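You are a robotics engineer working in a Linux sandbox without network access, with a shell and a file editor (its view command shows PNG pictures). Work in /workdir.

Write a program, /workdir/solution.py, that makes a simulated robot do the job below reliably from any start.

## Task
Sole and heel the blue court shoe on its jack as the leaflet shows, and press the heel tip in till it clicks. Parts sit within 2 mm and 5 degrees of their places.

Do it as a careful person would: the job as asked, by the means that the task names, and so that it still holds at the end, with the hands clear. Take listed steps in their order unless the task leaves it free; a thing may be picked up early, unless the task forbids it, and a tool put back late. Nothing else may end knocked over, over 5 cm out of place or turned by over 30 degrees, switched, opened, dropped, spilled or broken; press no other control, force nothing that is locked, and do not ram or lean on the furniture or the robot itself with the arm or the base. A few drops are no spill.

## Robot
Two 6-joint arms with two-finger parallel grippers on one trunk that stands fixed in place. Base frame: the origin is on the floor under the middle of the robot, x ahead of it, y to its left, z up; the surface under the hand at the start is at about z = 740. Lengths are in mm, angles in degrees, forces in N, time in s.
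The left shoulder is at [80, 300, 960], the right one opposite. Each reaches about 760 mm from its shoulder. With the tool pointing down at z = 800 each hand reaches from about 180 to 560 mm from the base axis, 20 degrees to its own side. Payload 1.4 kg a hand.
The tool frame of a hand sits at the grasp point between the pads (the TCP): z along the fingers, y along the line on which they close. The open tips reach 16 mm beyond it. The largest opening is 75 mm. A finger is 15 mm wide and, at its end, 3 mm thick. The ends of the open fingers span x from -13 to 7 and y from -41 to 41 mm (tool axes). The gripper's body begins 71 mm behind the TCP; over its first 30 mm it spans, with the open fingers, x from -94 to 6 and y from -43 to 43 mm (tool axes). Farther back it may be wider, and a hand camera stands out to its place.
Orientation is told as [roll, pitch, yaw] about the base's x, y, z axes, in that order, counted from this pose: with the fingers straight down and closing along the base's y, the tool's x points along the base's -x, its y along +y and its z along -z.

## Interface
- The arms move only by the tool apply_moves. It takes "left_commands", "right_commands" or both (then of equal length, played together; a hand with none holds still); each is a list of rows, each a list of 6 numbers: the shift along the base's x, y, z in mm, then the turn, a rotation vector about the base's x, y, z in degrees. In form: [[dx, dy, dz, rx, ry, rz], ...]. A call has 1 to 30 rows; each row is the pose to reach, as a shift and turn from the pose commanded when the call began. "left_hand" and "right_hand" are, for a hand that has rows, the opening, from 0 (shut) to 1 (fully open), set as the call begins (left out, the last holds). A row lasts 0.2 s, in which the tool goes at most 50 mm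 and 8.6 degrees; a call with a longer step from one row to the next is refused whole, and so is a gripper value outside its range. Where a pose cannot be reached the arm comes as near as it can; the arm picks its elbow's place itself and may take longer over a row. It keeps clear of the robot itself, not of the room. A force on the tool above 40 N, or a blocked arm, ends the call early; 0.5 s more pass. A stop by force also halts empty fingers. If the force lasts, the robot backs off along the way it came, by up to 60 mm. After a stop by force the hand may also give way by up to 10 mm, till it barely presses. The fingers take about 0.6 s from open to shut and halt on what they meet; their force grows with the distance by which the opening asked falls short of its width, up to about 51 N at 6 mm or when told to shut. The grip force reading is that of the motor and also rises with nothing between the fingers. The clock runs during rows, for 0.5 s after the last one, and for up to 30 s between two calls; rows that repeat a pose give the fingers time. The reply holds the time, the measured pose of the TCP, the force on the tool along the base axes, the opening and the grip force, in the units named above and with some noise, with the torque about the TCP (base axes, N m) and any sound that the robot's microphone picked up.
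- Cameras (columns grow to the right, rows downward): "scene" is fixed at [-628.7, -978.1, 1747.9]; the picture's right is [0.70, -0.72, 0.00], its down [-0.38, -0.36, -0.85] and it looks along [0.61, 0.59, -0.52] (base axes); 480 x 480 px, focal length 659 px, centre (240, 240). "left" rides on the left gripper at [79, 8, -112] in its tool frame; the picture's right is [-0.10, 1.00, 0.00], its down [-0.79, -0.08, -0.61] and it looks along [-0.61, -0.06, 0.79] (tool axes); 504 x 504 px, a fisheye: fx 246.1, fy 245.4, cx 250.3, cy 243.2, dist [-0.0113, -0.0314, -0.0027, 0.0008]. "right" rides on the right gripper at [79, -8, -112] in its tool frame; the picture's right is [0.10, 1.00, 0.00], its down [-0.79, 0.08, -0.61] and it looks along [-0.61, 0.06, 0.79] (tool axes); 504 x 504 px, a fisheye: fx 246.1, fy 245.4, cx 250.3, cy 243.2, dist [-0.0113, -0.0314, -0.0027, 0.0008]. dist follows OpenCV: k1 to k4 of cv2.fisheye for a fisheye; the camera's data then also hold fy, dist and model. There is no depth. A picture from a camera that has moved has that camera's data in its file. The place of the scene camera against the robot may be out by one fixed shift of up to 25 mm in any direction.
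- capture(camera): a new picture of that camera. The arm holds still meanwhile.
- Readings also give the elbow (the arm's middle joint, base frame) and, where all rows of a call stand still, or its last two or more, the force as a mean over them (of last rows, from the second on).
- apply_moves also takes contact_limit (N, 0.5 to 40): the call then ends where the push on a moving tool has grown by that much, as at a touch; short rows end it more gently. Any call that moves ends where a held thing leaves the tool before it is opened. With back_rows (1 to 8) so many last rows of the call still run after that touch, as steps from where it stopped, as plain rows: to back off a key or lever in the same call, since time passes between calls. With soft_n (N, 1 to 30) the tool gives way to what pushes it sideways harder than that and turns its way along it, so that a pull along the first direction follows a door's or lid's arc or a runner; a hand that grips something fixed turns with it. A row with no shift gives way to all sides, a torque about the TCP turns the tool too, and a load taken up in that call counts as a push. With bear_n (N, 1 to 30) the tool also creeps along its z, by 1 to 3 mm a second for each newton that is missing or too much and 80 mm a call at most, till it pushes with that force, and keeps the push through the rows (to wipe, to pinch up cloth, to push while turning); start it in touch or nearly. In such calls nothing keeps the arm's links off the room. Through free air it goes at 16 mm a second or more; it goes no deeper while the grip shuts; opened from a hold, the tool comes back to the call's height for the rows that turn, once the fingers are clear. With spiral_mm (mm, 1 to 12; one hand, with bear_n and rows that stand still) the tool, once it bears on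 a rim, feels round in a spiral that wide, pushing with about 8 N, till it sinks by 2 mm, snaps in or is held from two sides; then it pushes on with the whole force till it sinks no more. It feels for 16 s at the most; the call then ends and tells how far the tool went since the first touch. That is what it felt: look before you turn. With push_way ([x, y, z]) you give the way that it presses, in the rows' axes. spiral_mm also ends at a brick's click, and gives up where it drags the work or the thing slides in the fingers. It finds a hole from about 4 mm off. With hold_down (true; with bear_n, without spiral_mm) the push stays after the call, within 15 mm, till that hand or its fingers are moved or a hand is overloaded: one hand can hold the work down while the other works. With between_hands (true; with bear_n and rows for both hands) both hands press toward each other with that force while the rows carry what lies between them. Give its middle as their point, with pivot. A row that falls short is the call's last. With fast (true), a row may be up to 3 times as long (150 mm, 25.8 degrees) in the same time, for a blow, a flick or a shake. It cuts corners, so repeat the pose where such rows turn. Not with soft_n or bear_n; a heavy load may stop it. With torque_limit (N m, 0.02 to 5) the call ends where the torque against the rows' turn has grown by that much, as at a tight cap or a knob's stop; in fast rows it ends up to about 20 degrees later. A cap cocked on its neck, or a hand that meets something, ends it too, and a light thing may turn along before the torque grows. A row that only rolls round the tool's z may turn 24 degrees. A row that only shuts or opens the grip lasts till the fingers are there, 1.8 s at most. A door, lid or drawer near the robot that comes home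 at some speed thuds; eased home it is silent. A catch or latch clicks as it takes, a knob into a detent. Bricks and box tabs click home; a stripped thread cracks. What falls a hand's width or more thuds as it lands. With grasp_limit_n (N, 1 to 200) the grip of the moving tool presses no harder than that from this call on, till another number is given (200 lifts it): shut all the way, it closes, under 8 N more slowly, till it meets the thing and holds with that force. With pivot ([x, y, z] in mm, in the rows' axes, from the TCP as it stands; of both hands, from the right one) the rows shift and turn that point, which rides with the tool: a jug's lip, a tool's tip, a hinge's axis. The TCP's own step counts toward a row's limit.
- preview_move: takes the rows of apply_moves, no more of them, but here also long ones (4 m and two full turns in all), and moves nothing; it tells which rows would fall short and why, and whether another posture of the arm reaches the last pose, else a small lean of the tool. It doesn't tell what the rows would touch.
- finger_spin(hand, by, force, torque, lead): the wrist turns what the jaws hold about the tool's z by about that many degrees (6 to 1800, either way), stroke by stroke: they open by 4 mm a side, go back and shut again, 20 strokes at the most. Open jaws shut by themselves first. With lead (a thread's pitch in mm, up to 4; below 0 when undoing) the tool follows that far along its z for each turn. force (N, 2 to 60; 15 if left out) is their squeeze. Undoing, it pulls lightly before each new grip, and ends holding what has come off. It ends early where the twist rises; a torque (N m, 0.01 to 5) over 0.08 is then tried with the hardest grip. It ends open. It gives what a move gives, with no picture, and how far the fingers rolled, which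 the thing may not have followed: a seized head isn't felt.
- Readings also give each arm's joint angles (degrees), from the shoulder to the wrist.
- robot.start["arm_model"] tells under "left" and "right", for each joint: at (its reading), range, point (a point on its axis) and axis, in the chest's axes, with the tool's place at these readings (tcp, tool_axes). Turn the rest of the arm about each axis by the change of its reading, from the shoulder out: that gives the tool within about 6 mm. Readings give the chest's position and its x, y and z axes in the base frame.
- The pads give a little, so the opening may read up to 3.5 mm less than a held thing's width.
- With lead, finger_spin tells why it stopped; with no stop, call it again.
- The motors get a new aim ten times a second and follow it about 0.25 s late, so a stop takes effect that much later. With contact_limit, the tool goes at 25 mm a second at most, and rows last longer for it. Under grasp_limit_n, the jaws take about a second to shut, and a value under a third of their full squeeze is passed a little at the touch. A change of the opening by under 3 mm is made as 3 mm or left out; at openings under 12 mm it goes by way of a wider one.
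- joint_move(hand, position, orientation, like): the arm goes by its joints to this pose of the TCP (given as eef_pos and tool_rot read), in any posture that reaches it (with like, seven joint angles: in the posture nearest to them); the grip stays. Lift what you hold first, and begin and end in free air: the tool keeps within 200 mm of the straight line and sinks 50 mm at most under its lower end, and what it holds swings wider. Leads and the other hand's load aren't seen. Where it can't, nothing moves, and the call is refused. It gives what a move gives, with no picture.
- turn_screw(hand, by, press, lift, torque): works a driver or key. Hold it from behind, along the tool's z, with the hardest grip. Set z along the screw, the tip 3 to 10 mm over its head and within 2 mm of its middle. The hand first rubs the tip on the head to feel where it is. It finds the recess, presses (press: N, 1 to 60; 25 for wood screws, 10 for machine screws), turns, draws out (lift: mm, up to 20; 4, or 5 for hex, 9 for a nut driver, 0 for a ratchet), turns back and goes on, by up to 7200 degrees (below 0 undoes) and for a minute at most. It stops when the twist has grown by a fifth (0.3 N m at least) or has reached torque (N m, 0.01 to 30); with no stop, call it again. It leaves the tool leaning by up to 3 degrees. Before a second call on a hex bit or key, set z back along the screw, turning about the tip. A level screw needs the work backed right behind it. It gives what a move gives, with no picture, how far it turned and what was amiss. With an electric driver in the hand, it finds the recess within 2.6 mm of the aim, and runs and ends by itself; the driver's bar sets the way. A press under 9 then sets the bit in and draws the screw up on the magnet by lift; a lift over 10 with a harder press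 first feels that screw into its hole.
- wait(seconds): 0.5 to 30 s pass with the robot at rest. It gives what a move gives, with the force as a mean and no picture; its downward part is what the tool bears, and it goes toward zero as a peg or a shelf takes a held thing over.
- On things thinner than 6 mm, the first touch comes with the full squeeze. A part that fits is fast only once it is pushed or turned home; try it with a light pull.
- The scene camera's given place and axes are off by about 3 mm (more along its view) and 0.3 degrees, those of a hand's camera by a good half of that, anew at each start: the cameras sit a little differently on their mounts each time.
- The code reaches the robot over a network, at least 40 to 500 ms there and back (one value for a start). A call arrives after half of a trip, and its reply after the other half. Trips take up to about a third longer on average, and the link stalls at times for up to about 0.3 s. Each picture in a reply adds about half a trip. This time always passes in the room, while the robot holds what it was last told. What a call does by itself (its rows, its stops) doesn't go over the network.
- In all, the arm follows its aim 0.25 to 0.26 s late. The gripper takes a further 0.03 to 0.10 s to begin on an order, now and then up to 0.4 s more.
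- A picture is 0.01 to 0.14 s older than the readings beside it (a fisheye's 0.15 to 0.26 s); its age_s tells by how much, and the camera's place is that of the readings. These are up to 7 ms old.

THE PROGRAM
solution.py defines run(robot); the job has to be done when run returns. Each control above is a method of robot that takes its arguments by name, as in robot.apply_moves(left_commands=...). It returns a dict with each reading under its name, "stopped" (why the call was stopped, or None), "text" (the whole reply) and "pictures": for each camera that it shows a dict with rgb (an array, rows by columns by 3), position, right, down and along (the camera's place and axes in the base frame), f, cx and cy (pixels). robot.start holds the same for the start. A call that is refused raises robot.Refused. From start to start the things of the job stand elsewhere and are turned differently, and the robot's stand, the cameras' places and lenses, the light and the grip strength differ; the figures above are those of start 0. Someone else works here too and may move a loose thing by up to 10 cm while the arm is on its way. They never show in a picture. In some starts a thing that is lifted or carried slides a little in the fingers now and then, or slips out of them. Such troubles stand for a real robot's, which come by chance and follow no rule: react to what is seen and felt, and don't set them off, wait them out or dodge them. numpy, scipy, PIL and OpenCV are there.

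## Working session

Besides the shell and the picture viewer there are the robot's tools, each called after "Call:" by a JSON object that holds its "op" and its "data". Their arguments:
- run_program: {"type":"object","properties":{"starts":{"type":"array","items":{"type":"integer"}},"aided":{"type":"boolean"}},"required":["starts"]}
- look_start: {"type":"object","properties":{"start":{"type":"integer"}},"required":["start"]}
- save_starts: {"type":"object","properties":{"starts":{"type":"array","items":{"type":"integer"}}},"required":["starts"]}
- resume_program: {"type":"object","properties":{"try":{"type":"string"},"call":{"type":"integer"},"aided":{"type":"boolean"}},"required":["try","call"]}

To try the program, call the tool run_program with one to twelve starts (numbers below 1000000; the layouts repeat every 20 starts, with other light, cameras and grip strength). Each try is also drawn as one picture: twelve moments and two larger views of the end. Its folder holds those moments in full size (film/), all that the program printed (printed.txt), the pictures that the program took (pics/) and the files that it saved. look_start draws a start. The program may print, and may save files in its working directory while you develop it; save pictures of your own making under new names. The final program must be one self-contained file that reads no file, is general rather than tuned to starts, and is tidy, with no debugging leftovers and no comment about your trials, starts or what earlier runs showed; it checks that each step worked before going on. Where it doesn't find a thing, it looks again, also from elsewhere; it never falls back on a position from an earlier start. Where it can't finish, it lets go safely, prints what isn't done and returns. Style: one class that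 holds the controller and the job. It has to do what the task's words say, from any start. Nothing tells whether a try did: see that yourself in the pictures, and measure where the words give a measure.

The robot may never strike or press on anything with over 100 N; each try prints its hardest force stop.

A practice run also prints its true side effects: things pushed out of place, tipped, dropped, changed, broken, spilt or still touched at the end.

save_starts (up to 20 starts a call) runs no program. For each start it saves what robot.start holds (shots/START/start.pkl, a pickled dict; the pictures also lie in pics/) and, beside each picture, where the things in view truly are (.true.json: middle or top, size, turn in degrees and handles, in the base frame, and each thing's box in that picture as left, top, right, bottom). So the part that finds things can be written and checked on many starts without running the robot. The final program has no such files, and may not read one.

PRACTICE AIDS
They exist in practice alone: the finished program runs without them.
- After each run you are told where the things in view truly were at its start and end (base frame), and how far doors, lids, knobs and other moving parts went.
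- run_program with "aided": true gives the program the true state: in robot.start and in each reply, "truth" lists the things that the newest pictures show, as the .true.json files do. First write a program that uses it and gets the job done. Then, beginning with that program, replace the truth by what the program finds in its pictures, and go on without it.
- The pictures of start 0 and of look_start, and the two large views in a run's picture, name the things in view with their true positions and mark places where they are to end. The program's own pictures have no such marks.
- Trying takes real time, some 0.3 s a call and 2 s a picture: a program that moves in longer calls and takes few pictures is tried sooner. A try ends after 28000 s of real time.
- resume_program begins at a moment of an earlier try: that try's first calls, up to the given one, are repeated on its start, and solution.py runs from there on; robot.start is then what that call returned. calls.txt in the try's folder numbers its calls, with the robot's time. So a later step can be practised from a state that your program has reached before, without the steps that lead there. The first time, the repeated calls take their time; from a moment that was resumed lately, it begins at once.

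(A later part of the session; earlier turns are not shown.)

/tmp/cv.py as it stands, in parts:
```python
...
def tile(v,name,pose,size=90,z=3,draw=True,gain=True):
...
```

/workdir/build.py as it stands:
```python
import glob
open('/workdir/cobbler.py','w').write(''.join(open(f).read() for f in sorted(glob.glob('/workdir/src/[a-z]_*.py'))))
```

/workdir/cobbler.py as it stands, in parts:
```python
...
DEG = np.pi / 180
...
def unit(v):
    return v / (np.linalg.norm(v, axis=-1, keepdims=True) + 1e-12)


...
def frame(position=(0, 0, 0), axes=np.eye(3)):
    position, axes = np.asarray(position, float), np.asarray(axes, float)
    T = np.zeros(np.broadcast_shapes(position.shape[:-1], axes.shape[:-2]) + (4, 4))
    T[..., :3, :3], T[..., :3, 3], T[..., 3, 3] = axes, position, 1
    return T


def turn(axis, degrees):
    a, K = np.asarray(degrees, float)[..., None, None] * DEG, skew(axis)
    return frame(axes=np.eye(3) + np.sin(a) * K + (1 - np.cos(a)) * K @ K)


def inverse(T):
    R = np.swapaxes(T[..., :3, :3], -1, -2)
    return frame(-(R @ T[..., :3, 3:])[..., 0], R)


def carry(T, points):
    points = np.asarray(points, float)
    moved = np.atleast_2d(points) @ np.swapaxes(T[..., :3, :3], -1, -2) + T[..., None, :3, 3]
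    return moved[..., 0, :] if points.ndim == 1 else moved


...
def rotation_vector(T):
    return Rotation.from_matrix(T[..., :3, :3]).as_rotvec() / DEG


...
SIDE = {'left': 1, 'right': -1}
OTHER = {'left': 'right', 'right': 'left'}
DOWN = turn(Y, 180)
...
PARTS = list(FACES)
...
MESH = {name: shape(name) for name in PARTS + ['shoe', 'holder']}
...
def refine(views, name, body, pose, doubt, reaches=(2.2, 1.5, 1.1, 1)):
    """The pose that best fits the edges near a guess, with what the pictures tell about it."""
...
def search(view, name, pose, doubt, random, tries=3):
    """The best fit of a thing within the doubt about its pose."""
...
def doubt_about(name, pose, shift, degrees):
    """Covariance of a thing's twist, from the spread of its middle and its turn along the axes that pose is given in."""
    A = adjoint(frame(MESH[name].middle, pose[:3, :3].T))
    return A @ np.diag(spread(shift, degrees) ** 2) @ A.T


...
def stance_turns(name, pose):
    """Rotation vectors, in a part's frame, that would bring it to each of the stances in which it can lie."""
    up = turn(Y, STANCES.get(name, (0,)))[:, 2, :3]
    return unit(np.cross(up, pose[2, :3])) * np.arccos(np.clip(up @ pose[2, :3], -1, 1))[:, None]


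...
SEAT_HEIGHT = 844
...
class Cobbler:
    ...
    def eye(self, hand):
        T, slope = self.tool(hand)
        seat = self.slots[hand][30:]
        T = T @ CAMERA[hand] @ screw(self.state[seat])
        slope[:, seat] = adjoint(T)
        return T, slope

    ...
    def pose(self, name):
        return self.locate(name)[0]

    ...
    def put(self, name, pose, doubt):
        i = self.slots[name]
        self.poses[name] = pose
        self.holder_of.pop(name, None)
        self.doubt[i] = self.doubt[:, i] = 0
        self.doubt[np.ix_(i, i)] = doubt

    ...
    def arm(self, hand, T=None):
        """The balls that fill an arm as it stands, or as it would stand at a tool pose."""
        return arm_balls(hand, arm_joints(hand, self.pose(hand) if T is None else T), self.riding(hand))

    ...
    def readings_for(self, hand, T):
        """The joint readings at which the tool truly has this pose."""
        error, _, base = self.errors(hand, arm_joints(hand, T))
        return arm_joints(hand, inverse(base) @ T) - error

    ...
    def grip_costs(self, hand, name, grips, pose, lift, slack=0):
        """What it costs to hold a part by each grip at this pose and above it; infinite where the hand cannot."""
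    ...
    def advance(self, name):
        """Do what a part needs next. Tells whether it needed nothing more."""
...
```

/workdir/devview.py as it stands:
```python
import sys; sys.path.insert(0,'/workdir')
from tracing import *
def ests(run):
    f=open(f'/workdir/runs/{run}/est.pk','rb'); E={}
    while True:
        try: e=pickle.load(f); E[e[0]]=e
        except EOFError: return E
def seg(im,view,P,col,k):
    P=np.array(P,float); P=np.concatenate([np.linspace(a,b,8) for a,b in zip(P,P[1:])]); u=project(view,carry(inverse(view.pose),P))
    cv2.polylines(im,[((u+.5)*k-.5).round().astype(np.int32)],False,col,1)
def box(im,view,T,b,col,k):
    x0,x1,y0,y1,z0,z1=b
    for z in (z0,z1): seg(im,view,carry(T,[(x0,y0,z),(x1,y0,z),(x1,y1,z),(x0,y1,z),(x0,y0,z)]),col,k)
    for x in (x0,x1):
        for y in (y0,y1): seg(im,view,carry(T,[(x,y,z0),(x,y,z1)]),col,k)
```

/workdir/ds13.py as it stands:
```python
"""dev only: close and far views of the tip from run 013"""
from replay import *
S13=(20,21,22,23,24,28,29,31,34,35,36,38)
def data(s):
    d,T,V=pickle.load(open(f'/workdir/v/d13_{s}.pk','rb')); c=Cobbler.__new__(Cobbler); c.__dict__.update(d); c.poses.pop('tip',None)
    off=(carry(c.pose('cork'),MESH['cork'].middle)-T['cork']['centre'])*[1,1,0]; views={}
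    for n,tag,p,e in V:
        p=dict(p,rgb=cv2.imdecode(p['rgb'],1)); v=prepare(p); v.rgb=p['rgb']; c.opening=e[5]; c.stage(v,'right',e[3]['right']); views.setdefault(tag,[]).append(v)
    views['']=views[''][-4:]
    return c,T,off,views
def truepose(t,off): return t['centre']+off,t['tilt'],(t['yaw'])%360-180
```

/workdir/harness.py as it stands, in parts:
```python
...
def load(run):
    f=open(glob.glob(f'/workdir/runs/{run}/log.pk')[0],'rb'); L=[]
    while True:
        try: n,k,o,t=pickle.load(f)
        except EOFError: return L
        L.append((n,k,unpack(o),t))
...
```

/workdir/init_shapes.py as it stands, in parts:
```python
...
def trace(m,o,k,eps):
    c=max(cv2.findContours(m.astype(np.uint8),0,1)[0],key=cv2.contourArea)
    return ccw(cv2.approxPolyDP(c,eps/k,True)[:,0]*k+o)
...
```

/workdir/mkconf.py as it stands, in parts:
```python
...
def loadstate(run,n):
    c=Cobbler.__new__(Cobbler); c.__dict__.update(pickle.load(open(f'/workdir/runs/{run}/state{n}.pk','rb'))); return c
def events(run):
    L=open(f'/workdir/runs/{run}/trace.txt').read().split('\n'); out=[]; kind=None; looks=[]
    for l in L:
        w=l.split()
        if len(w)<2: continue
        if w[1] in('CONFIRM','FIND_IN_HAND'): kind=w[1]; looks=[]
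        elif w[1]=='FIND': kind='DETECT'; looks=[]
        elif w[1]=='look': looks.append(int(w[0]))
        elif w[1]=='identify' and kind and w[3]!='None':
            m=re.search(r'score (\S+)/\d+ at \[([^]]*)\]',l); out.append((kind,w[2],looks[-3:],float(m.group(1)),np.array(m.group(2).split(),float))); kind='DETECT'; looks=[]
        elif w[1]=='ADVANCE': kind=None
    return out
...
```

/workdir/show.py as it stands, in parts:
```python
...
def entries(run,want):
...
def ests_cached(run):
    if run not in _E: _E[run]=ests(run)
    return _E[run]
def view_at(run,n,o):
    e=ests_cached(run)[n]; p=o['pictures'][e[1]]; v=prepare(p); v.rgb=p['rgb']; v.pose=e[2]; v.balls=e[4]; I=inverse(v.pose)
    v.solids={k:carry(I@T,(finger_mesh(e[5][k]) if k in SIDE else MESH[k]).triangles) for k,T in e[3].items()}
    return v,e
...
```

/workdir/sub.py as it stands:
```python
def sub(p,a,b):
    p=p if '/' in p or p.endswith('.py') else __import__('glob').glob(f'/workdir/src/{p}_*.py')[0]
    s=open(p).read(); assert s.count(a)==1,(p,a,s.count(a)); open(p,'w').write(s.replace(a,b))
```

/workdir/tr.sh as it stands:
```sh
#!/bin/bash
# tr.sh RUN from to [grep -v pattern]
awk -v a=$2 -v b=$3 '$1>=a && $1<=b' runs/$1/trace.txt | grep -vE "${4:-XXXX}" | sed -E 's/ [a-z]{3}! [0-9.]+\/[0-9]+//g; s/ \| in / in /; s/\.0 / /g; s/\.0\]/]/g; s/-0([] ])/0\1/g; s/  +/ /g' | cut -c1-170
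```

```bash
cd /workdir; cat devplan.py; cat devstate.py | head -60
```

```text
"""dev only: dry run of the planner on the states of run 013"""
import sys; sys.path.insert(0,'/workdir')
from ds13 import *
def g(T): return 'z%s y%s'%(T[:3,2].round(1),T[:3,1].round(1))
class Dry(Cobbler):
    def park(s,h): pass
    def inspect(s,*a): pass
    def travel(s,h,T,o=None): s.log.append('meet@%s'%T[:3,3].round())
    def pick(s,n,h,grip,w):
        s.poses[n]=inverse(grip); s.holder_of[n]=h; s.width=w-1.5; s.opening[h]=w; s.log.append('%s x%.0f lean%.0f%s'%(h[0],carry(grip,13*Z)[0],np.arccos(-grip[2,2])/DEG,'X' if abs(grip[0,1])>.7 else ''))
    def fit(s,n,base,seat): s.log.append(base); s.poses[n]=s.pose(base)@seat; s.opening[s.holder_of.pop(n)]=75; s.clicked=base=='shoe' and n=='tip'
    def set_down(s,n,T): s.log.append('down%s'%carry(inverse(s.pose('shoe'))@T,MESH[n].middle)[:2].round()); s.poses[n]=T; s.opening[s.holder_of.pop(n)]=75
    def put_aside(s,n): raise RuntimeError('aside')
def load_dry(s,shift=(0,0,0)):
    c,T,off,V=data(s); c.__class__=Dry; c.homes={}; c.clicked=False; c.done=[]; c.attempts=[]; c.detours=[]
    p=f'/workdir/v/tip{s}.pk'
    if not os.path.exists(p): pickle.dump(c.identify('tip',[(truepose(T['tip'],off)[0],V['tip'][:4])]).pose,open(p,'wb'))
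    c.put('tip',pickle.load(open(p,'rb')),np.eye(6)*1e-4)
    for k in SUPPORTS:
        if k in c.poses: c.rest_level(k)
    c.place_stands()
    for D in (c.poses,c.homes,c.fixtures):
        for k in D: D[k]=frame(shift)@D[k]
    c.fixtures['trunk']=np.eye(4)
    return c
def chain(c,n):
    c.log=[]; c.detours=[]; t=time.process_time()
    try:
        for _ in range(7):
            if c.advance(n): break
    except RuntimeError as e: c.log.append('FAIL'); c.holder_of={}; c.poses[n]=c.pose('shoe')
    c.done.append(n); return n+': '+','.join(c.log[:-1] if c.log[-1]=='shoe' else c.log)+(' %.0fs'%(time.process_time()-t))*int(time.process_time()-t>5)
if __name__=='__main__':
    for s in map(int,sys.argv[1:]):
        c=load_dry(s); print(s%20,(c.pose('shoe')[:2,3]-[90.7,0]).round(),' | '.join(chain(c,n) if n in c.poses else n+' ?' for n in PARTS),flush=True)
import sys; sys.path.insert(0,'/workdir')
from tracing import *
def restore(run,n=None):
    fs=sorted(glob.glob(f'/workdir/runs/{run}/state*.pk'),key=lambda p:int(p.split('state')[-1][:-3]))
    p=fs[-1] if n is None else f'/workdir/runs/{run}/state{n}.pk'
    c=Cobbler.__new__(Cobbler); c.__dict__.update(pickle.load(open(p,'rb'))); return c
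```

```bash
cd /workdir; cat > /tmp/e6.py <<'E'
import sys; sys.path.insert(0,'/workdir')
from sub import sub
sub('e_b',"self.arm(holder, pose)) > 18 for","self.arm(holder, pose)) > 28 for")
sub('e_d',"bodies[OTHER[hand]]) for hand in SIDE) > 14","bodies[OTHER[hand]]) for hand in SIDE) > 20")
sub('d_a',"'leaflet': [(0, 150, -700, 700, -50, 315)],","'leaflet': [(0, 150, -235, 235, -50, 315), (12, 150, -700, 700, -50, 315)],")
E
python3 /tmp/e6.py; python3 build.py
cat > devplan2.py <<'E'
"""dev only: dry run of the planner on the states of runs 018/019"""
import sys; sys.path.insert(0,'/workdir')
from mkconf import *
class Dry(Cobbler):
    def park(s,h): pass
    def inspect(s,*a): pass
    def travel(s,h,T,o=None): s.log.append('meet')
    def pick(s,n,h,grip,w):
        k=s.grip_costs(h,n,Record(poses=grip[None],widths=np.array([w])),s.pose(n),45,3)[0]
        s.poses[n]=inverse(grip); s.holder_of[n]=h; s.width=w-1.5; s.opening[h]=w; s.log.append('%s%.0f%s(%.0f)'%(h[0],np.arccos(-grip[2,2])/DEG,'X' if abs(grip[0,1])>.7 else '',k))
    def fit(s,n,base,seat): s.log.append(base); s.poses[n]=s.pose(base)@seat; s.opening[s.holder_of.pop(n)]=75; s.clicked=base=='shoe' and n=='tip'
    def set_down(s,n,T): s.log.append('down'); s.poses[n]=T; s.opening[s.holder_of.pop(n)]=75
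    def put_aside(s,n): raise RuntimeError('aside')
def chain(c,n):
    c.log=[]; c.detours=[]; c.attempts=[]
    try:
        for _ in range(7):
            if c.advance(n): break
    except RuntimeError as e: c.log.append('FAIL')
    return n[:2]+':'+','.join(c.log[:-1] if c.log[-1]=='shoe' else c.log)
def dry(run,name):
    L=[l.split() for l in open(f'/workdir/runs/{run}/trace.txt')]
    ns=[int(w[0]) for w in L if w[1:3]==['ADVANCE',name]] or [int(w[0]) for w in L if w[1:3]==['MOUNT',name]]
    c=loadstate(run,ns[0]); c.__class__=Dry
    if name=='tip' and run[-2:] in('67','77'):
        e=[e for e in pickle.load(open('/workdir/v/confb.pk','rb')) if e['run']==run and e['name']=='tip' and e['good']][0]; c.put('tip',e['pose'],np.eye(6)*1e-4)
    for h in SIDE: c.q[h]=c.readings_for(h,frame([340, 300 * SIDE[h], 970]) @ turn(Y, -20) @ DOWN); c.opening[h]=75
    return c
if __name__=='__main__':
    for run in sys.argv[1:]: print(int(run[-2:])%20,' '.join(chain(dry(run,n),n) for n in PARTS),flush=True)
E
A="018_start41 018_start42 018_start43 018_start44 018_start45 019_start66 019_start67 018_start48 018_start49"; B="019_start70 018_start51 019_start72 019_start73 018_start54 018_start55 018_start56 019_start77 018_start58 019_start79"
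(python3 devplan2.py $A > /tmp/sa.txt 2>&1 &  python3 devplan2.py $B > /tmp/sb.txt 2>&1; wait); cat /tmp/sa.txt /tmp/sb.txt
```

```text
1 sh:l20(0) co:r5(0) so:r13(0) tr:r5(0) he:r15(0) pl:r15(0) ti:r75(3),down,r15(0)
2 sh:l23(0) co:l5(0) so:l18(0) tr:r25(0) he:r5X(3),down,l38(0) pl:l33(0) ti:r35X(1),holder,l28(0)
3 sh:r28(0) co:r0(1) so:r13(0) tr:r5(0) he:r20(0) pl:r15(0) ti:r20(3)
4 sh:l30(0) co:l20(0) so:l30(0) tr:r38(0) he:r15X(0),down,l40(0) pl:l48(2) ti:r0(0),holder,l40(0)
5 sh:l20(0) co:r5(0) so:r13(0) tr:r5(0) he:r15(0) pl:r15(0) ti:r25X(8),holder,r15(0)
6 sh:l33(0) co:l15(2) so:l30(0) tr:r35(0) he:r30X(0),down,l40(1) pl:l40(0) ti:r45(0),holder,l40(0)
7 sh:l33(0) co:r10(0) so:l35(0) tr:r15(0) he:r35(0) pl:r33(0) ti:r5(0),holder,r35(0)
8 sh:l30(0) co:r5(0) so:l28(0) tr:r5(0) he:r28(0) pl:r25(0) ti:r170(0),meet,l50X(inf)
9 sh:l10(0) co:l5(0) so:l8(0) tr:l20(0) he:l35X(0) pl:l20(0) ti:l30X(0)
10 sh:l20(0) co:r5(0) so:l15(0) tr:r5(0) he:r20X(0) pl:r15(0) ti:r15(7)
11 sh:l30(0) co:r15(0) so:l28(0) tr:r15(0) he:r43(0) pl:r43(0) ti:r63X(2)
12 sh:l10(0) co:l5(0) so:l10(0) tr:r5(0) he:r23(0) pl:r20(0) ti:r30(0),holder,l20(0)
13 sh:l20(0) co:r10(0) so:l15(0) tr:r10(0) he:r45X(0) pl:r30(0) ti:r10(0),holder,l25(0)
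14 sh:l10(0) co:l5(1) so:l5(0) tr:l15(0) he:l35(0) pl:l15(0) ti:l15(0)
15 sh:l23(0) co:l10(0) so:l18(0) tr:l25(0) he:l40(0) pl:l28(0) ti:r5(0),holder,l30(0)
16 sh:l20(0) co:r10(0) so:l15(0) tr:r10(0) he:r33(0) pl:l25(1) ti:r25(1),holder,l25(0)
17 sh:l20(0) co:r10(0) so:l13(0) tr:r10(0) he:r33(0) pl:r30(0) ti:r40(0),holder,l23(1)
18 sh:l40(0) co:r15(0) so:l40(0) tr:r23(0) he:r23X(0),down,r45(0) pl:r43(0) ti:r15(0),holder,r45(0)
19 sh:l20(0) co:r5(1) so:r13(0) tr:r5(0) he:r15(0) pl:r15(0) ti:r10(0),holder,r15(0)
```

```bash
cd /workdir; ./tr.sh 019_start61 272 345 "travel"; ./tr.sh 019_start66 378 440 "travel" | grep -B28 -A6 MISHAP
```

```text
272 fingers r 45.4 -> 45.4 0.1
273 slide r [0 0 35] miss [0.9 0.5 1.3] F [-5 -4 -2]
274 look l pla 0.57/62 | at [468 -31 885] t1 h-1 off [0.2 0.4 0.6 0.2 0.2 0.5] r[-0.6 0.3 -0.3] | T [467 -29 884] t0 h-1
275 look r sho 0.69/19 pla 0.77/101 | at [468 -31 885] t1 h-2 off [0.1 0.5 0.6 0.1 0.1 0.5] r[-0.4 0.4 -0.9] | T [467 -29 884] t0 h-1
275 ADVANCE plate
275 MOUNT tip clock 428.1 real 959
275 RETREAT
275 FIND tip
275 CONFIRM tip
278 look r | | T [248 -245 755] t59 h133
280 look r | | T [248 -245 755] t59 h133
282 look r sho 0.74/18 | | T [248 -245 755] t59 h133
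282 identify tip score 0.66/243 at [242 -244 757] t58 h151 1.3s
283 look r sho 0.72/18 tip 0.57/81 | at [242 -244 757] t58 h151 | T [248 -245 755] t59 h133
283 ADVANCE tip
283 PICK tip right way [0.91 -0.00 -0.42] close [-0.00 -1.00 0.00] at [9 0 56] width 34.9
285 look r tip 0.76/69 | at [242 -244 757] t57 h150 | T [248 -245 755] t59 h133
286 glide r [-2.7 0.3 -0.3]
287 look r tip 0.63/75 | at [242 -244 757] t58 h151 | T [248 -245 755] t59 h133
288 fingers r 45.9 -> 46 0.1
289 glide r [-1.4 0.2 -0.5]
290 look r tip 0.53/79 | at [242 -244 757] t58 h151 | T [248 -245 755] t59 h133
291 glide r [-0.6 0.4 0.3]
292 look r | at [242 -244 757] t58 h151 | T [248 -245 755] t59 h133
293 slide r [-5.1 -16.4 41.6] miss [0.4 1.4 0.3] F [-1 0 -1]
293 MISHAP the tip is not seen where it was
293 RETREAT
294 slide r [0 0 45] miss [0.4 0.5 -0.1] F [-1 0 -2]
294 FIND tip
294 CONFIRM tip
296 look r | | T [248 -245 755] t59 h133
298 look r | | T [248 -245 755] t59 h133
300 look r | | T [248 -245 755] t59 h133
300 identify tip score 0.68/239 at [242 -244 757] t58 h151 1.2s
301 look r tip 0.60/80 | at [242 -244 757] t58 h151 | T [248 -245 755] t59 h133
301 ADVANCE tip
301 PICK tip right way [1.00 -0.00 -0.09] close [-0.00 -1.00 0.00] at [3 0 61] width 34.9
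303 look r tip 0.74/63 | at [242 -244 757] t58 h151 | T [248 -245 755] t59 h133
304 glide r [-2.9 0.1 0.2]
305 look r tip 0.82/68 | at [242 -244 757] t58 h151 | T [248 -245 755] t59 h133
306 fingers r 45.9 -> 46 0.1
307 glide r [-0.3 -0.4 0.1]
308 look r | at [242 -244 757] t58 h151 | T [248 -245 755] t59 h133
309 slide r [-5.3 -17 41.3] miss [1.4 0.4 -0.4] F [-2 1 0]
309 MISHAP the tip is not seen where it was
309 RETREAT
309 FIND tip
309 CONFIRM tip
311 look r | | T [248 -245 755] t59 h133
313 look r | | T [248 -245 755] t59 h133
315 look r | | T [248 -245 755] t59 h133
315 identify tip score 0.64/242 at [242 -244 758] t59 h150 1.3s
316 look r tip 0.60/80 | at [242 -244 757] t58 h150 | T [248 -245 755] t59 h133
316 ADVANCE tip
316 PICK tip right way [1.00 -0.00 -0.09] close [-0.00 -1.00 0.00] at [3 0 61] width 34.9
318 look r tip 0.76/63 | at [242 -244 757] t59 h150 | T [248 -245 755] t59 h133
319 glide r [-2.8 0.1 -0.5]
320 look r tip 0.79/68 | at [242 -244 757] t58 h150 | T [248 -245 755] t59 h133
321 fingers r 45.9 -> 46 0.0
322 glide r [-1.2 0.5 0.3]
323 look r tip 0.60/72 | at [242 -244 757] t59 h150 | T [248 -245 755] t59 h133
324 glide r [-0.3 0.2 0.6]
325 look r tip 0.65/76 | at [239 -250 765] t65 h149 | T [248 -245 755] t59 h133
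326 glide r [-1.2 0.7 0.5]
327 glide r [0.1 -0.6 0]
328 look r | at [239 -250 765] t65 h149 | T [248 -245 755] t59 h133
329 slide r [-5.4 -17.5 41.1] miss [1.6 1 -1.2] F [0 1 -1]
329 MISHAP the tip is not seen where it was
329 RETREAT
329 FIND tip
329 CONFIRM tip
331 look r | | T [248 -245 755] t59 h133
333 look r | | T [248 -245 755] t59 h133
335 look r sho 0.89/32 | | T [248 -245 755] t59 h133
335 identify tip score 0.69/241 at [242 -244 758] t59 h150 1.5s
336 look r sho 0.87/24 tip 0.58/80 | at [242 -244 758] t59 h150 | T [248 -245 755] t59 h133
336 ADVANCE tip
336 PICK tip right way [1.00 -0.00 -0.09] close [-0.00 -1.00 0.00] at [3 0 61] width 34.9
338 look r tip 0.81/64 | at [242 -245 757] t59 h150 | T [248 -245 755] t59 h133
339 glide r [-2.5 -1 -0.8]
340 look r tip 0.75/68 | at [242 -244 758] t59 h151 | T [248 -245 755] t59 h133
341 fingers r 45.9 -> 46 0.0
342 glide r [-0.7 0.5 0.4]
343 look r tip 0.61/72 | at [242 -244 758] t59 h151 | T [248 -245 755] t59 h133
344 glide r [-0.6 0.8 0.1]
345 look r tip 0.55/76 | at [242 -244 757] t59 h151 | T [248 -245 755] t59 h133
```

```bash
cd /workdir; grep -E "^(292|308|325|328) " runs/019_start61/trace.txt | cut -c1-80; cat > /tmp/q4.py <<'E'
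import sys; sys.path.insert(0,'/tmp'); sys.path.insert(0,'/workdir')
from cv import *
name=sys.argv[1]; size=int(sys.argv[2]); ims=[]
for a in sys.argv[3:]:
    run,ns=a.split(':'); ns=[int(x) for x in ns.split(',')]; O=entries(run,ns)
    for n in ns:
        v,e=view_at(run,n,O[n]); f=refine([v],name,MESH[name],e[3][name],doubt_about(name,e[3][name],.7,1)); print(run,n,'q %.2f pts %d share %.2f'%(f.quality,f.points,f.share))
        z=max(1,round(390/size)); ims.append(np.hstack([cv2.resize(tile(v,name,f.pose,size,z,d),(390,390)) for d in (0,1)]))
ims+=[0*ims[0]]*(len(ims)%2)
cv2.imwrite('/workdir/v/a.png',np.vstack([np.hstack(ims[i:i+2]) for i in range(0,len(ims),2)])[...,::-1])
E
python3 /tmp/q4.py tip 130 019_start61:292,308,328,345 019_start72:358,364;  ./tr.sh 019_start66 376 500 "travel" | grep -B32 -A4 MISHAP
```

```text
292  look r tip! 0.48/80 | at [242 -244 757] t58 h151 | T [248.0 -245.0 755.0] t
308  look r tip! 0.49/72 | at [242 -244 757] t58 h151 | T [248.0 -245.0 755.0] t
325  look r tip 0.65/76 | at [239 -250 765] t65 h149 | T [248.0 -245.0 755.0] t5
328  look r tip! 0.23/76 | at [239 -250 765] t65 h149 | T [248.0 -245.0 755.0] t
019_start61 292 q 0.58 pts 80 share 1.00
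019_start61 308 q 0.66 pts 72 share 1.00
019_start61 328 q 0.31 pts 75 share 1.00
019_start61 345 q 0.70 pts 76 share 1.00
019_start72 358 q 0.81 pts 72 share 1.00
019_start72 364 q 0.71 pts 76 share 1.00
412 look r sho 0.87/14 tip 0.80/69 in [1.4 -0.1 -2.1] [-1 1 -1] | T [438 -117 777] t2 h-62
413 glide r [0 -0.4 0]
414 look l tip 0.66/51 in [1 -0.1 -1.4] [-1 1 -1] | T [437 -116 776] t2 h-63
415 look r sho 0.86/14 tip 0.81/69 in [2.5 -0.4 -4.4] [-2 2 -1] | T [437 -116 776] t2 h-63
416 slide r [1.2 -1.3 -7.2] miss [1.2 0.2 5.1] F [-2 0 2]
417 look l tip 0.71/54 in [1.5 -0.3 -2.4] [-1 0 0] | T [438 -116 774] t2 h-62
418 look r sho 0.82/13 tip 0.87/65 in [2.8 -0.4 -4.8] [-1 2 -1] | T [438 -116 774] t2 h-62
419 push [439.4 -118.8 794.5] F [-1 1 4] 32.1
420 push [439.4 -118.5 793.2] F [0 0 9] 32.1
421 look l tip 0.75/51 in [0.9 0.1 -1] [0 0 0] | T [438 -116 774] t2 h-62
422 look r tip 0.83/64 in [1.4 -0.1 -2.2] [-1 1 0] | T [438 -116 774] t2 h-62
423 slide r [0 0 9] miss [-2.3 0 -4.2] F [0 0 -2]
424 look l tip 0.71/54 in [1.5 -0.2 -2.5] [-1 1 0] | T [437 -116 778] t2 h-62
425 look r sho 0.88/15 tip 0.76/71 in [1.5 -0.3 -2.5] [-1 1 0] | T [437 -116 778] t2 h-62
426 glide r [0.9 0.8 2.1]
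427 glide r [0.2 0 0.2]
428 look l tip 0.65/53 in [1.5 -0.3 -2.5] [0 1 0] | T [436 -114 776] t1 h-63
429 look r sho 0.85/14 tip 0.82/69 in [2.9 -0.5 -5.3] [-1 2 -1] | T [436 -114 776] t1 h-63
430 glide r [-0.3 2.3 -0.3]
431 glide r [0.6 0.3 0.2]
432 glide r [0.4 -0.2 -0.3]
433 look l tip 0.73/53 in [1.3 -0.3 -2] [-1 1 0] | T [439 -118 777] t2 h-62
434 look r sho 0.88/14 tip 0.78/69 in [2.7 -0.4 -4.8] [-1 2 -1] | T [439 -118 777] t2 h-62
435 glide r [0.6 -1.4 -0.1]
436 glide r [-0.7 -0.9 -0.9]
437 glide r [-2.1 -0.9 -0.8]
438 glide r [0.8 0 1.3]
439 glide r [0.8 0 0.8]
440 glide r [0.7 -0.2 0.6]
441 glide r [-0.5 -0.6 -0.1]
442 look l tip 0.74/53 in [1.3 -0.2 -2.1] [-1 1 0] | T [438 -118 777] t2 h-63
443 look r sho 0.89/14 tip 0.81/69 in [1.6 -0.1 -2.6] [-1 2 0] | T [438 -118 777] t2 h-63
443 MISHAP the tip does not go on
443 RETREAT
444 slide r [0 0 45] miss [0 -0.4 -2.7] F [0 0 -1]
444 FIND_IN_HAND tip
446 look l tip 0.70/63 in [1.4 -0.2 -2.3] [0 1 1] | T [438 -118 819] t2 h-63
```

View /workdir/v/a.png

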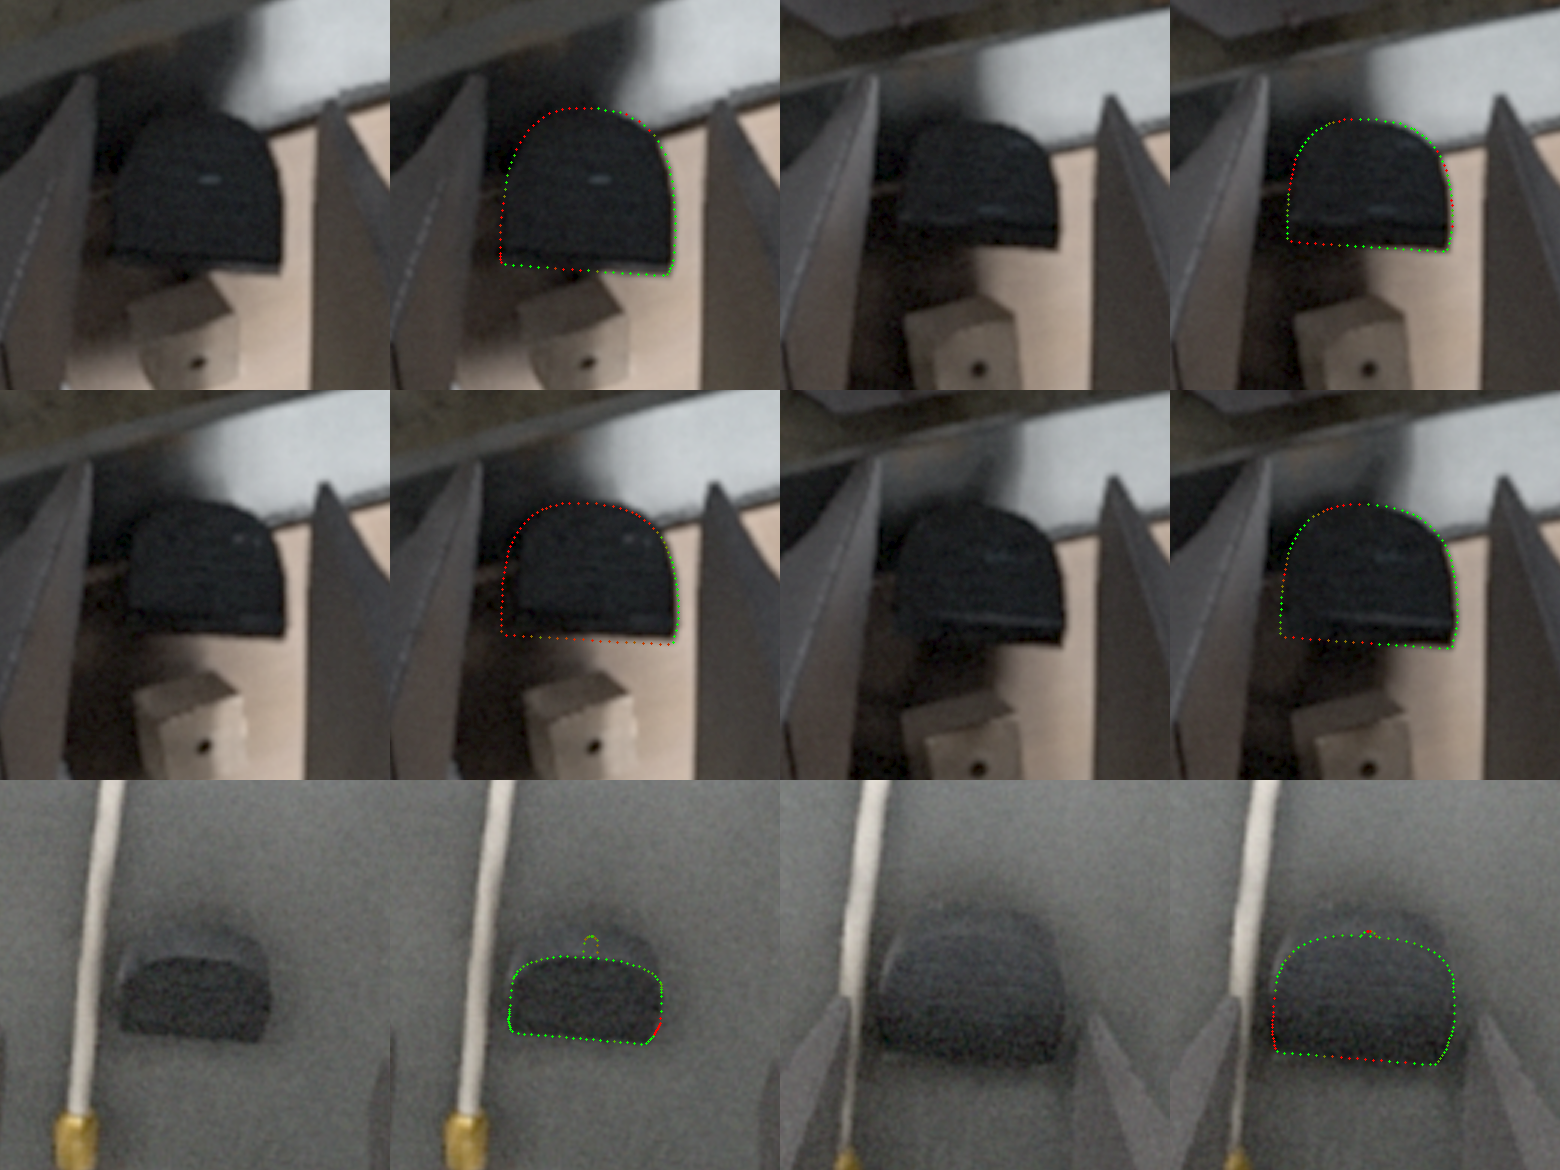

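```bash
cd /workdir; python3 show.py 019_start66 428,429,421,433,434,422 tip,holder 110; ./tr.sh 019_start66 444 490 "travel|glide"; python3 - <<'E'
import sys; sys.path.insert(0,'/workdir')
from show import *
O=entries('019_start66',[428,429]); print([t for t in O[428]['truth']+O[429]['truth'] if 'hold' in t['name'] or 'board' in t['name']])
E=ests_cached('019_start66')
for n in (400,403,404,411,412,428,429,433,434,442,443):
    if n in E: print(n,E[n][1],np.round(E[n][3]['holder'][:3,3],1),np.round(carry(inverse(E[n][3]['holder'])@E[n][3]['tip'],[0,0,29.8]),1))
E
```

```text
444 slide r [0 0 45] miss [0 -0.4 -2.7] F [0 0 -1]
444 FIND_IN_HAND tip
446 look l tip 0.70/63 in [1.4 -0.2 -2.3] [0 1 1] | T [438 -118 819] t2 h-63
448 look l tip 0.71/58 in [1.4 -0.2 -2.4] [0 0 1] | T [439 -118 820] t2 h-63
449 look r sho 0.77/34 tip 0.72/72 in [1.4 -0.3 -2.5] [0 1 0] | T [439 -118 820] t2 h-63
449 identify tip score 0.73/192 at [438 -117 826] t2 h-61 1.3s
450 look l tip 0.73/59 in [1.3 -0.3 -2.5] [1 -1 1] | T [439 -118 820] t2 h-63
451 look r sho 0.77/33 tip 0.74/70 in [1.5 -0.4 -2.7] [0 0 1] | T [439 -118 820] t2 h-63
451 ADVANCE tip
452 FIT tip holder
454 look r sho 0.90/27 tip 0.79/71 in [1.6 -0.3 -2.8] [0 0 0] | T [440 -113 805] t1 h-64
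457 look l tip 0.60/57 in [1.4 -0.3 -2.5] [0 0 0] | T [436 -117 786] t1 h-64
458 look r sho 0.92/18 tip 0.81/71 in [1.4 -0.2 -2.5] [0 0 0] | T [435 -117 786] t1 h-64
459 slide r [0.8 2.2 -5.9] miss [2.3 -0.2 0] F [-2 0 1]
460 look l tip 0.70/57 in [1.4 -0.3 -2.4] [0 0 0] | T [439 -115 780] t1 h-64
461 look r sho 0.89/16 tip 0.81/72 in [1.4 -0.3 -2.4] [0 0 0] | T [439 -115 780] t1 h-64
461 THREAD tip
466 look l tip 0.68/57 in [1.4 -0.3 -2.4] [0 0 0] | T [437 -115 776] t0 h-64
467 look r sho 0.88/15 tip 0.82/69 in [2.8 -0.5 -5.2] [-1 2 -1] | T [437 -115 776] t0 h-64
471 look l tip 0.76/55 in [1.7 -0.2 -2.9] [-1 1 -1] | T [438 -117 777] t2 h-62
472 look r sho 0.85/13 tip 0.72/71 in [1.5 -0.1 -2.7] [-1 1 -1] | T [438 -117 777] t2 h-62
474 look l tip 0.68/58 in [1.5 -0.1 -2.5] [-1 1 -1] | T [437 -115 776] t1 h-63
475 look r sho 0.88/15 tip 0.72/70 in [1.5 0 -2.6] [-1 1 -1] | T [437 -115 776] t1 h-63
476 slide r [-0.5 0.4 -7.6] miss [0.5 0.3 0.7] F [0 -2 0]
477 look l tip 0.56/56 in [1.5 0 -2.9] [-1 0 -1] | T [437 -114 769] t1 h-63
478 look r sho 0.87/14 tip 0.74/54 in [2.9 -0.4 -5.1] [-1 2 -1] | T [436 -114 768] t1 h-63
479 slide r [1.1 -2.6 -8.2] miss [-0.2 2.7 3.2] F [-2 0 1]
480 look l tip 0.76/54 in [1.7 -0.2 -2.6] [-1 1 0] | T [437 -114 764] t1 h-63
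481 look r sho 0.87/14 tip 0.75/54 in [1.8 -0.2 -3] [-1 1 0] | T [437 -114 764] t1 h-63
481 RELEASE tip
482 fingers r 43.1 -> 43 0.1
483 slide r [0 0 35] miss [-0.1 -1.6 -2.8] F [1 0 -1]
484 look l tip 0.92/60 | at [436 -114 768] t0 h-63 | T [437 -114 762] t0 h-63
485 look r sho 0.91/21 tip 0.94/67 | at [436 -114 768] t0 h-63 | T [437 -114 762] t0 h-63
485 ADVANCE tip
486 PICK tip left way [0.64 0.00 -0.77] close [0.00 1.00 0.00] at [-5 0 51] width 34.9
488 look l tip 0.94/65 | at [436 -114 768] t0 h-63 | T [437 -114 762] t0 h-63
490 look l tip 0.97/64 | at [437 -114 768] t0 h-63 | T [437 -114 762] t0 h-63
[{'name': 'parts board', 'centre': [517.0, -72.0, 752.0], 'size': [156.0, 240.0, 24.0], 'yaw': -94.0, 'tilt': 0, 'foot_top_z': [740.0, 764.0]}, {'name': 'parts board', 'centre': [517.0, -72.0, 752.0], 'size': [156.0, 240.0, 24.0], 'yaw': -94.0, 'tilt': 0, 'foot_top_z': [740.0, 764.0]}]
400 right [ 436.1 -115.1  721.7] [ 1.8  0.1 48.3]
411 left [ 436.1 -115.1  721.7] [ 1.9 -2.9 45.8]
412 right [ 436.1 -115.1  721.7] [ 1.7 -2.1 45.5]
428 left [ 436.1 -115.   721.5] [-0.1 -0.3 44.4]
429 right [ 436.  -115.   721.5] [-2.1  2.7 43.3]
433 left [ 436.  -115.   721.5] [ 2.6 -3.5 45.4]
434 right [ 436.  -115.   721.5] [ 1.  -0.6 44.4]
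442 left [ 436.  -115.   721.5] [ 1.6 -3.4 45.4]
443 right [ 436.  -115.   721.5] [ 1.7 -2.9 45. ]
```

View /workdir/v/a.png

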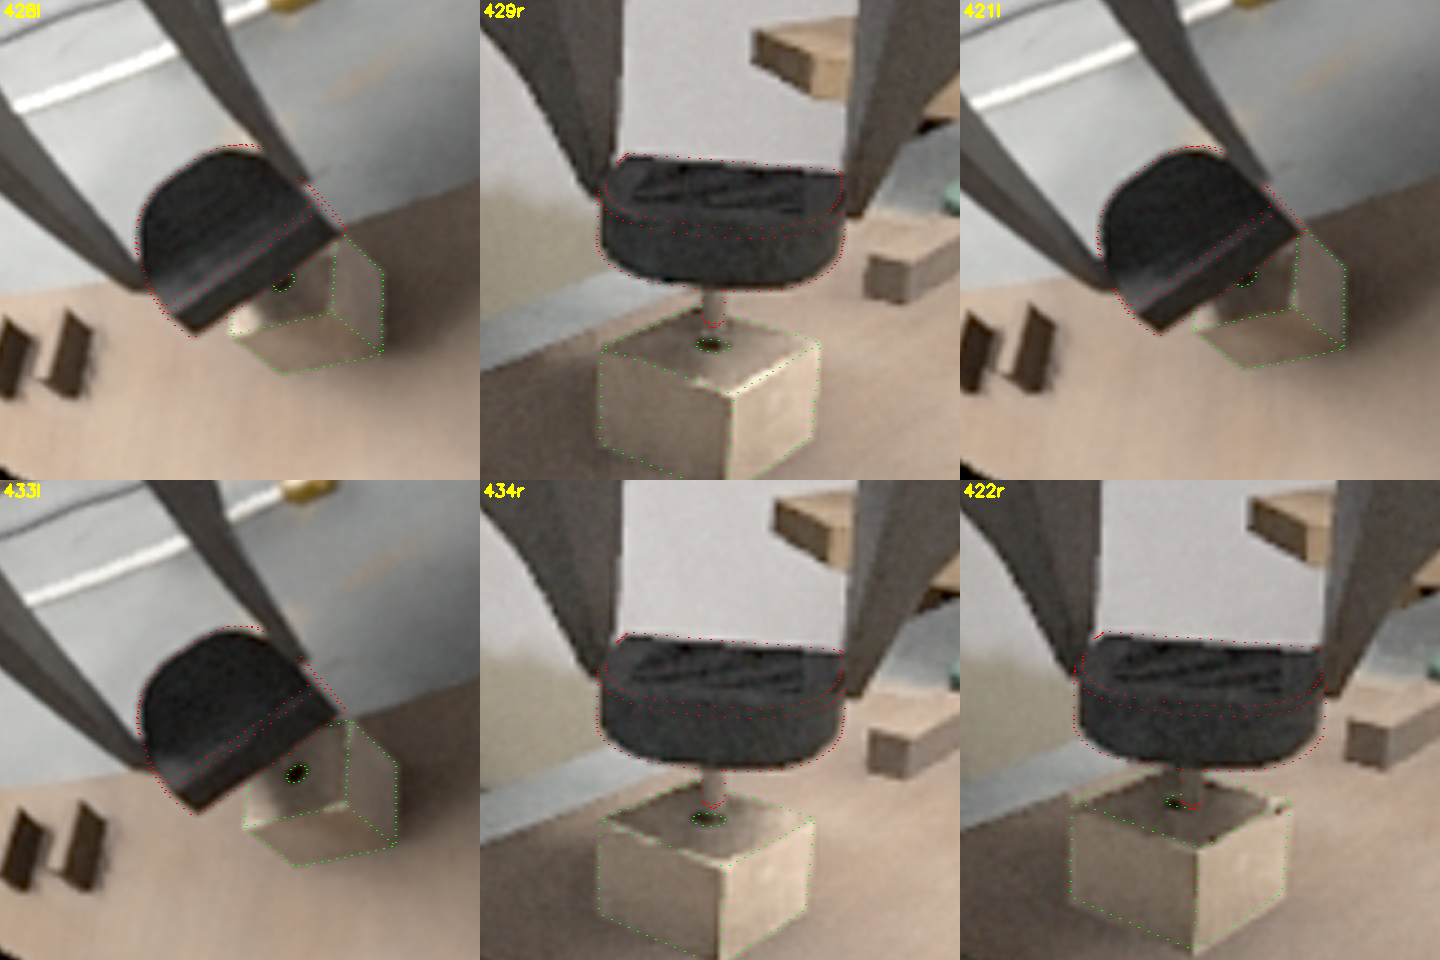

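```bash
cd /workdir; cat > /tmp/e7.py <<'E'
import sys; sys.path.insert(0,'/workdir')
from sub import sub
sub('e_a','''        gain, per_degree = {None: (.09, 0), hand: (.09, .013), OTHER[hand]: (.26, 0)}[self.holder_of.get(name)]
        for shift, degrees in ((1, 2), (3, 7)):
            if loose and fit.points > 12 and fit.quality + gain < .97:
                again = search(view, name, pose, doubt + doubt_about(name, np.eye(4), shift, degrees), self.random, 2)
                better = fit.quality + gain + per_degree * np.linalg.norm(rotation_vector(inverse(pose) @ again.pose))
                if again.quality > max(.55, better) and again.points > .7 * fit.points:
''','''        gain, per_degree, per_mm = (.26, 0, 0) if self.holder_of.get(name) == OTHER[hand] else (.09, .012, .022)
        for shift, degrees in ((1, 2), (3, 7)):
            if loose and fit.points > 12 and fit.quality + gain < .97:
                again = search(view, name, pose, doubt + doubt_about(name, np.eye(4), shift, degrees), self.random, 2)
                jump = inverse(pose) @ again.pose
                nearer = (carry(jump, MESH[name].middle) - MESH[name].middle) @ unit(depth)
                better = fit.quality + gain + min(.25, per_degree * np.linalg.norm(rotation_vector(jump)) + per_mm * abs(nearer))
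                if again.quality > max(.55, better) and again.points > .7 * fit.points:
''')
sub('e_a','''        fit.score -= .04 * (np.linalg.norm(stance_turns(name, fit.pose), axis=1).min() > 10 * DEG)
        if 'shoe' in gaps and name not in self.holder_of and points[:, 2].min() > SEAT_HEIGHT - 20:
            fit.score -= .08 * (np.linalg.norm(self.pose('shoe')[:3, 3] - fit.pose[:3, 3]) > 15)
''','''        if name in self.holder_of:
            fit.score -= .06 * (np.linalg.norm(rotation_vector(inverse(self.pose(name)) @ fit.pose)) > 60)
        elif name != 'shoe':
            perched = points[:, 2].min() > SEAT_HEIGHT - 20 and np.linalg.norm(self.pose('shoe')[:3, 3] - fit.pose[:3, 3]) > 15
            fit.score -= .08 * perched + .04 * (np.linalg.norm(stance_turns(name, fit.pose), axis=1).min() > 10 * DEG)
''')
sub('e_a','''"""Fit a guess to the pictures. It is marked down where it leans, is perched on the shoe or sinks into something."""''','''"""Fit a guess to the pictures. It is marked down if it sinks into something or sits in an unlikely way."""''')
sub('d_a',"(-400, 400, -900, -430, 0, 35)],","(-400, 400, -900, -430, 0, 35),\n              (320, 900, -900, 900, 0, 900)],")
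E
python3 /tmp/e7.py; python3 build.py; awk '$1>=55 && $1<=125' runs/019_start67/trace.txt | grep -v travel | sed -E 's/ (sol|cor|tre|hee|pla|tip|hol)! [0-9.]+\/[0-9]+//g; s/\.0([] ])/\1/g' | cut -c1-150
```

```text
55  look l sho 0.86/315 sha! 0.43/78 | in [2.1 0.2 0.3] [0 0 -1] off [-3.1 -2.3 68.2 -2.9 -0.9 68.9] r[-0.2 0.4 -0.8] | T [512 -32 932] t1 h-1
56  look r sho 0.87/251 sha 0.76/120 | in [2.1 0.2 0.3] [0 -0 -1] off [-3 -2.2 68.1 -2.9 -0.9 68.9] r[0 0.5 -0.8] | T [512 -32 932] t1 h-1
56 ADVANCE shank
57 FIT shank shoe
59  look l sho 0.86/315 sha! 0.42/78 | in [2 0.2 0.4] [0 -0 -1] off [-3.2 -2.4 67.9 -3 -1.1 68.7] r[0.1 0.5 -0.8] | T [512 -32 932] t1 h-1
59 MISHAP the shank is not seen where it was
59 RETREAT
59 FIND_IN_HAND shank
61  look r sho 0.79/250 sha 0.53/127 | in [2 0.2 0.3] [0 -0 -1] off [-3.1 -2.4 67.6 -2.9 -1.1 68.5] r[0 0.5 -0.8] | T [512 -32 932] t1 h-1
63  look r sho 0.87/331 sha 0.78/125 | in [2.1 0.2 0.2] [0 -0 -1] off [-3 -2.2 67.5 -2.8 -0.8 68.4] r[0.1 0.5 -0.9] | T [512 -32 932] t1 h-1
64  look l sho 0.86/315 sha! 0.43/78 | in [2 0.2 0.3] [0 -0 -1] off [-3 -2.2 67.5 -2.8 -0.8 68.4] r[0.1 0.5 -0.8] | T [512 -32 932] t1 h-1
64  identify shank score 0.49/285 at [513 -32 931] t1 h-1 2.2s
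65  look l sho 0.86/315 sha! 0.42/78 | in [2 0.2 0.3] [0 -0 -1] off [-3 -2.1 67.5 -2.8 -0.8 68.4] r[0.1 0.5 -0.8] | T [512 -32 932] t1 h-1
66  look r sho 0.87/335 sha 0.74/126 | in [2.1 0.2 0.3] [0 -0 -1] off [-3 -2.1 67.5 -2.7 -0.8 68.4] r[0.1 0.5 -0.9] | T [512 -32 932] t1 h-1
66 ADVANCE shank
67 FIT shank shoe
69  look l sho 0.85/317 sha! 0.46/78 | in [2.1 0.2 0.3] [0 -0 -1] off [-3 -1.7 61.4 -2.7 -0.5 62.6] r[0.3 0.7 -0.8] | T [512 -32 926] t1 h-1
69 MISHAP the shank is not seen where it was
69 RETREAT
69 FIND_IN_HAND shank
71  look r sho 0.81/296 sha 0.60/144 | in [2.1 0.1 0.3] [1 -0 -1] off [-3.2 -1.6 60.9 -2.9 -0.4 62.1] r[0.5 0.8 -0.9] | T [512 -32 926] t1 h-1
73  look r sho 0.89/340 sha 0.80/127 | in [2.1 0.1 0.3] [0 -0 -2] off [-3 -1.5 61.2 -2.7 -0.3 62.4] r[0.5 0.7 -0.9] | T [512 -32 926] t1 h-1
74  look l sho 0.86/316 sha! 0.42/78 | in [2.1 0.1 0.3] [0 -0 -1] off [-3 -1.5 61.3 -2.7 -0.3 62.4] r[0.5 0.7 -0.9] | T [512 -32 926] t1 h-1
74  identify shank score 0.53/352 at [513 -32 925] t1 h-1 2.1s
75  look l sho 0.86/317 sha! 0.43/78 | in [2.1 0.1 0.3] [0 -0 -1] off [-3 -1.5 61.3 -2.7 -0.3 62.4] r[0.5 0.7 -0.9] | T [512 -32 926] t1 h-1
76  look r sho 0.88/340 sha 0.79/128 | in [2.1 0.1 0.3] [1 -0 -2] off [-3 -1.5 61.3 -2.7 -0.3 62.5] r[0.6 0.7 -0.9] | T [512 -32 926] t1 h-1
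76 ADVANCE shank
77 SET_DOWN shank
79  look l sho 0.70/65 sha 0.71/78 | in [2.1 0.2 0.3] [0 -0 -2] | T [507 196 815] t1 h-3
80   glide l [-2.8 2.2 -2.2]
81  look l sho 0.64/58 sha 0.79/78 | in [2.2 0.2 0.3] [0 -0 -2] | T [504 195 797] t1 h-3
82   glide l [-1.9 -0.5 -1.3]
83   slide l [1.9 0.5 -8.7] miss [1.9 -1.6 2.7] F [-1 1 1]
83 RELEASE shank
84  fingers l 29.4 -> 29.6 0.1
85   slide l [0 0 35] miss [-0.4 0.7 -1.3] F [1 -1 -2]
86  look l sho 0.71/63 sha 0.92/114 | at [511 191 779] t1 h-3 | T [509 190 779] t1 h-3
86 ADVANCE shank
86 PICK shank left way [0.50 -0.05 -0.87] close [0.05 1.00 -0.02] at [-88 -4 29] width 19.2
88  look l sho! 0.47/54 sha 0.89/113 | at [510 191 779] t0 h-3 | T [509 190 779] t1 h-3
89   glide l [-1.1 0.7 -0.9]
90  look l sho 0.82/13 sha 0.90/105 | at [510 191 779] t0 h-3 | T [509 190 779] t1 h-3
91  fingers l 30.2 -> 30.4 0.0
92   glide l [-1.3 0.4 -1.3]
93  look l sha 0.86/87 | at [510 191 779] t0 h-3 | T [509 190 779] t1 h-3
94   glide l [0 0.7 -0.1]
95  look l sha 0.83/84 | at [510 191 779] t0 h-3 | T [509 190 779] t1 h-3
96  fingers l 0 -> 18 52.0
97   slide l [0.1 0.8 35] miss [-1.9 0.9 -3.3] F [-1 0 -2]
98  look l sho 0.51/37 sha 0.61/64 | in [0.2 0 -0.1] [0 -0 0] | T [507 192 810] t0 h-4
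98 ADVANCE shank
98 FIT shank shoe
99   REPLY ['stopped in row 2 (left hand): the held thing left the tool; the commanded pose is now the ']
99 MISHAP the shank has left the fingers
99 RETREAT
100   slide l [0 0 45] miss [-0.3 -0 -3] F [0 0 -2]
100 FIND shank
101  anchor l [0.1 0.3 -0.1] False 1.0s
103  look l  |  | T [500 194 781] t2 h-2
105  look l  |  | T [500 194 781] t2 h-2
107  look l  |  | T [500 194 781] t2 h-2
107  identify shank score 0.46/335 at [611 115 748] t145 h35 3.6s
107 CONFIRM shank
109  look l  |  | T [500 194 781] t2 h-2
111  look l sho! 0.35/69 |  | T [500 194 781] t2 h-2
113  look l sho 0.75/64 |  | T [500 194 781] t2 h-2
113  identify shank score 0.34/297 at [613 112 745] t149 h21 2.2s
115  look l  |  | T [500 194 781] t2 h-2
117  look l  |  | T [500 194 781] t2 h-2
119  look l  |  | T [500 194 781] t2 h-2
119  identify shank score 0.87/609 at [501 194 780] t2 h-2 3.8s
119 CONFIRM shank
121  look l |  | T [500 194 781] t2 h-2
123  look l  |  | T [500 194 781] t2 h-2
125  look l  |  | T [500 194 781] t2 h-2
125  identify shank score 0.90/806 at [501 194 780] t2 h-2 2.7s
```

```bash
cd /workdir; python3 /tmp/q4.py shank 190 019_start67:55,63,79,98; awk '$1>=44 && $1<=55' runs/019_start67/trace.txt | grep -E "PICK|fingers" | cut -c1-150
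```

```text
019_start67 55 q 0.48 pts 79 share 0.70
019_start67 63 q 0.77 pts 126 share 0.68
019_start67 79 q 0.74 pts 78 share 0.69
019_start67 98 q 0.61 pts 64 share 0.57
45  fingers l 0.0 -> 18.4 51.5
```

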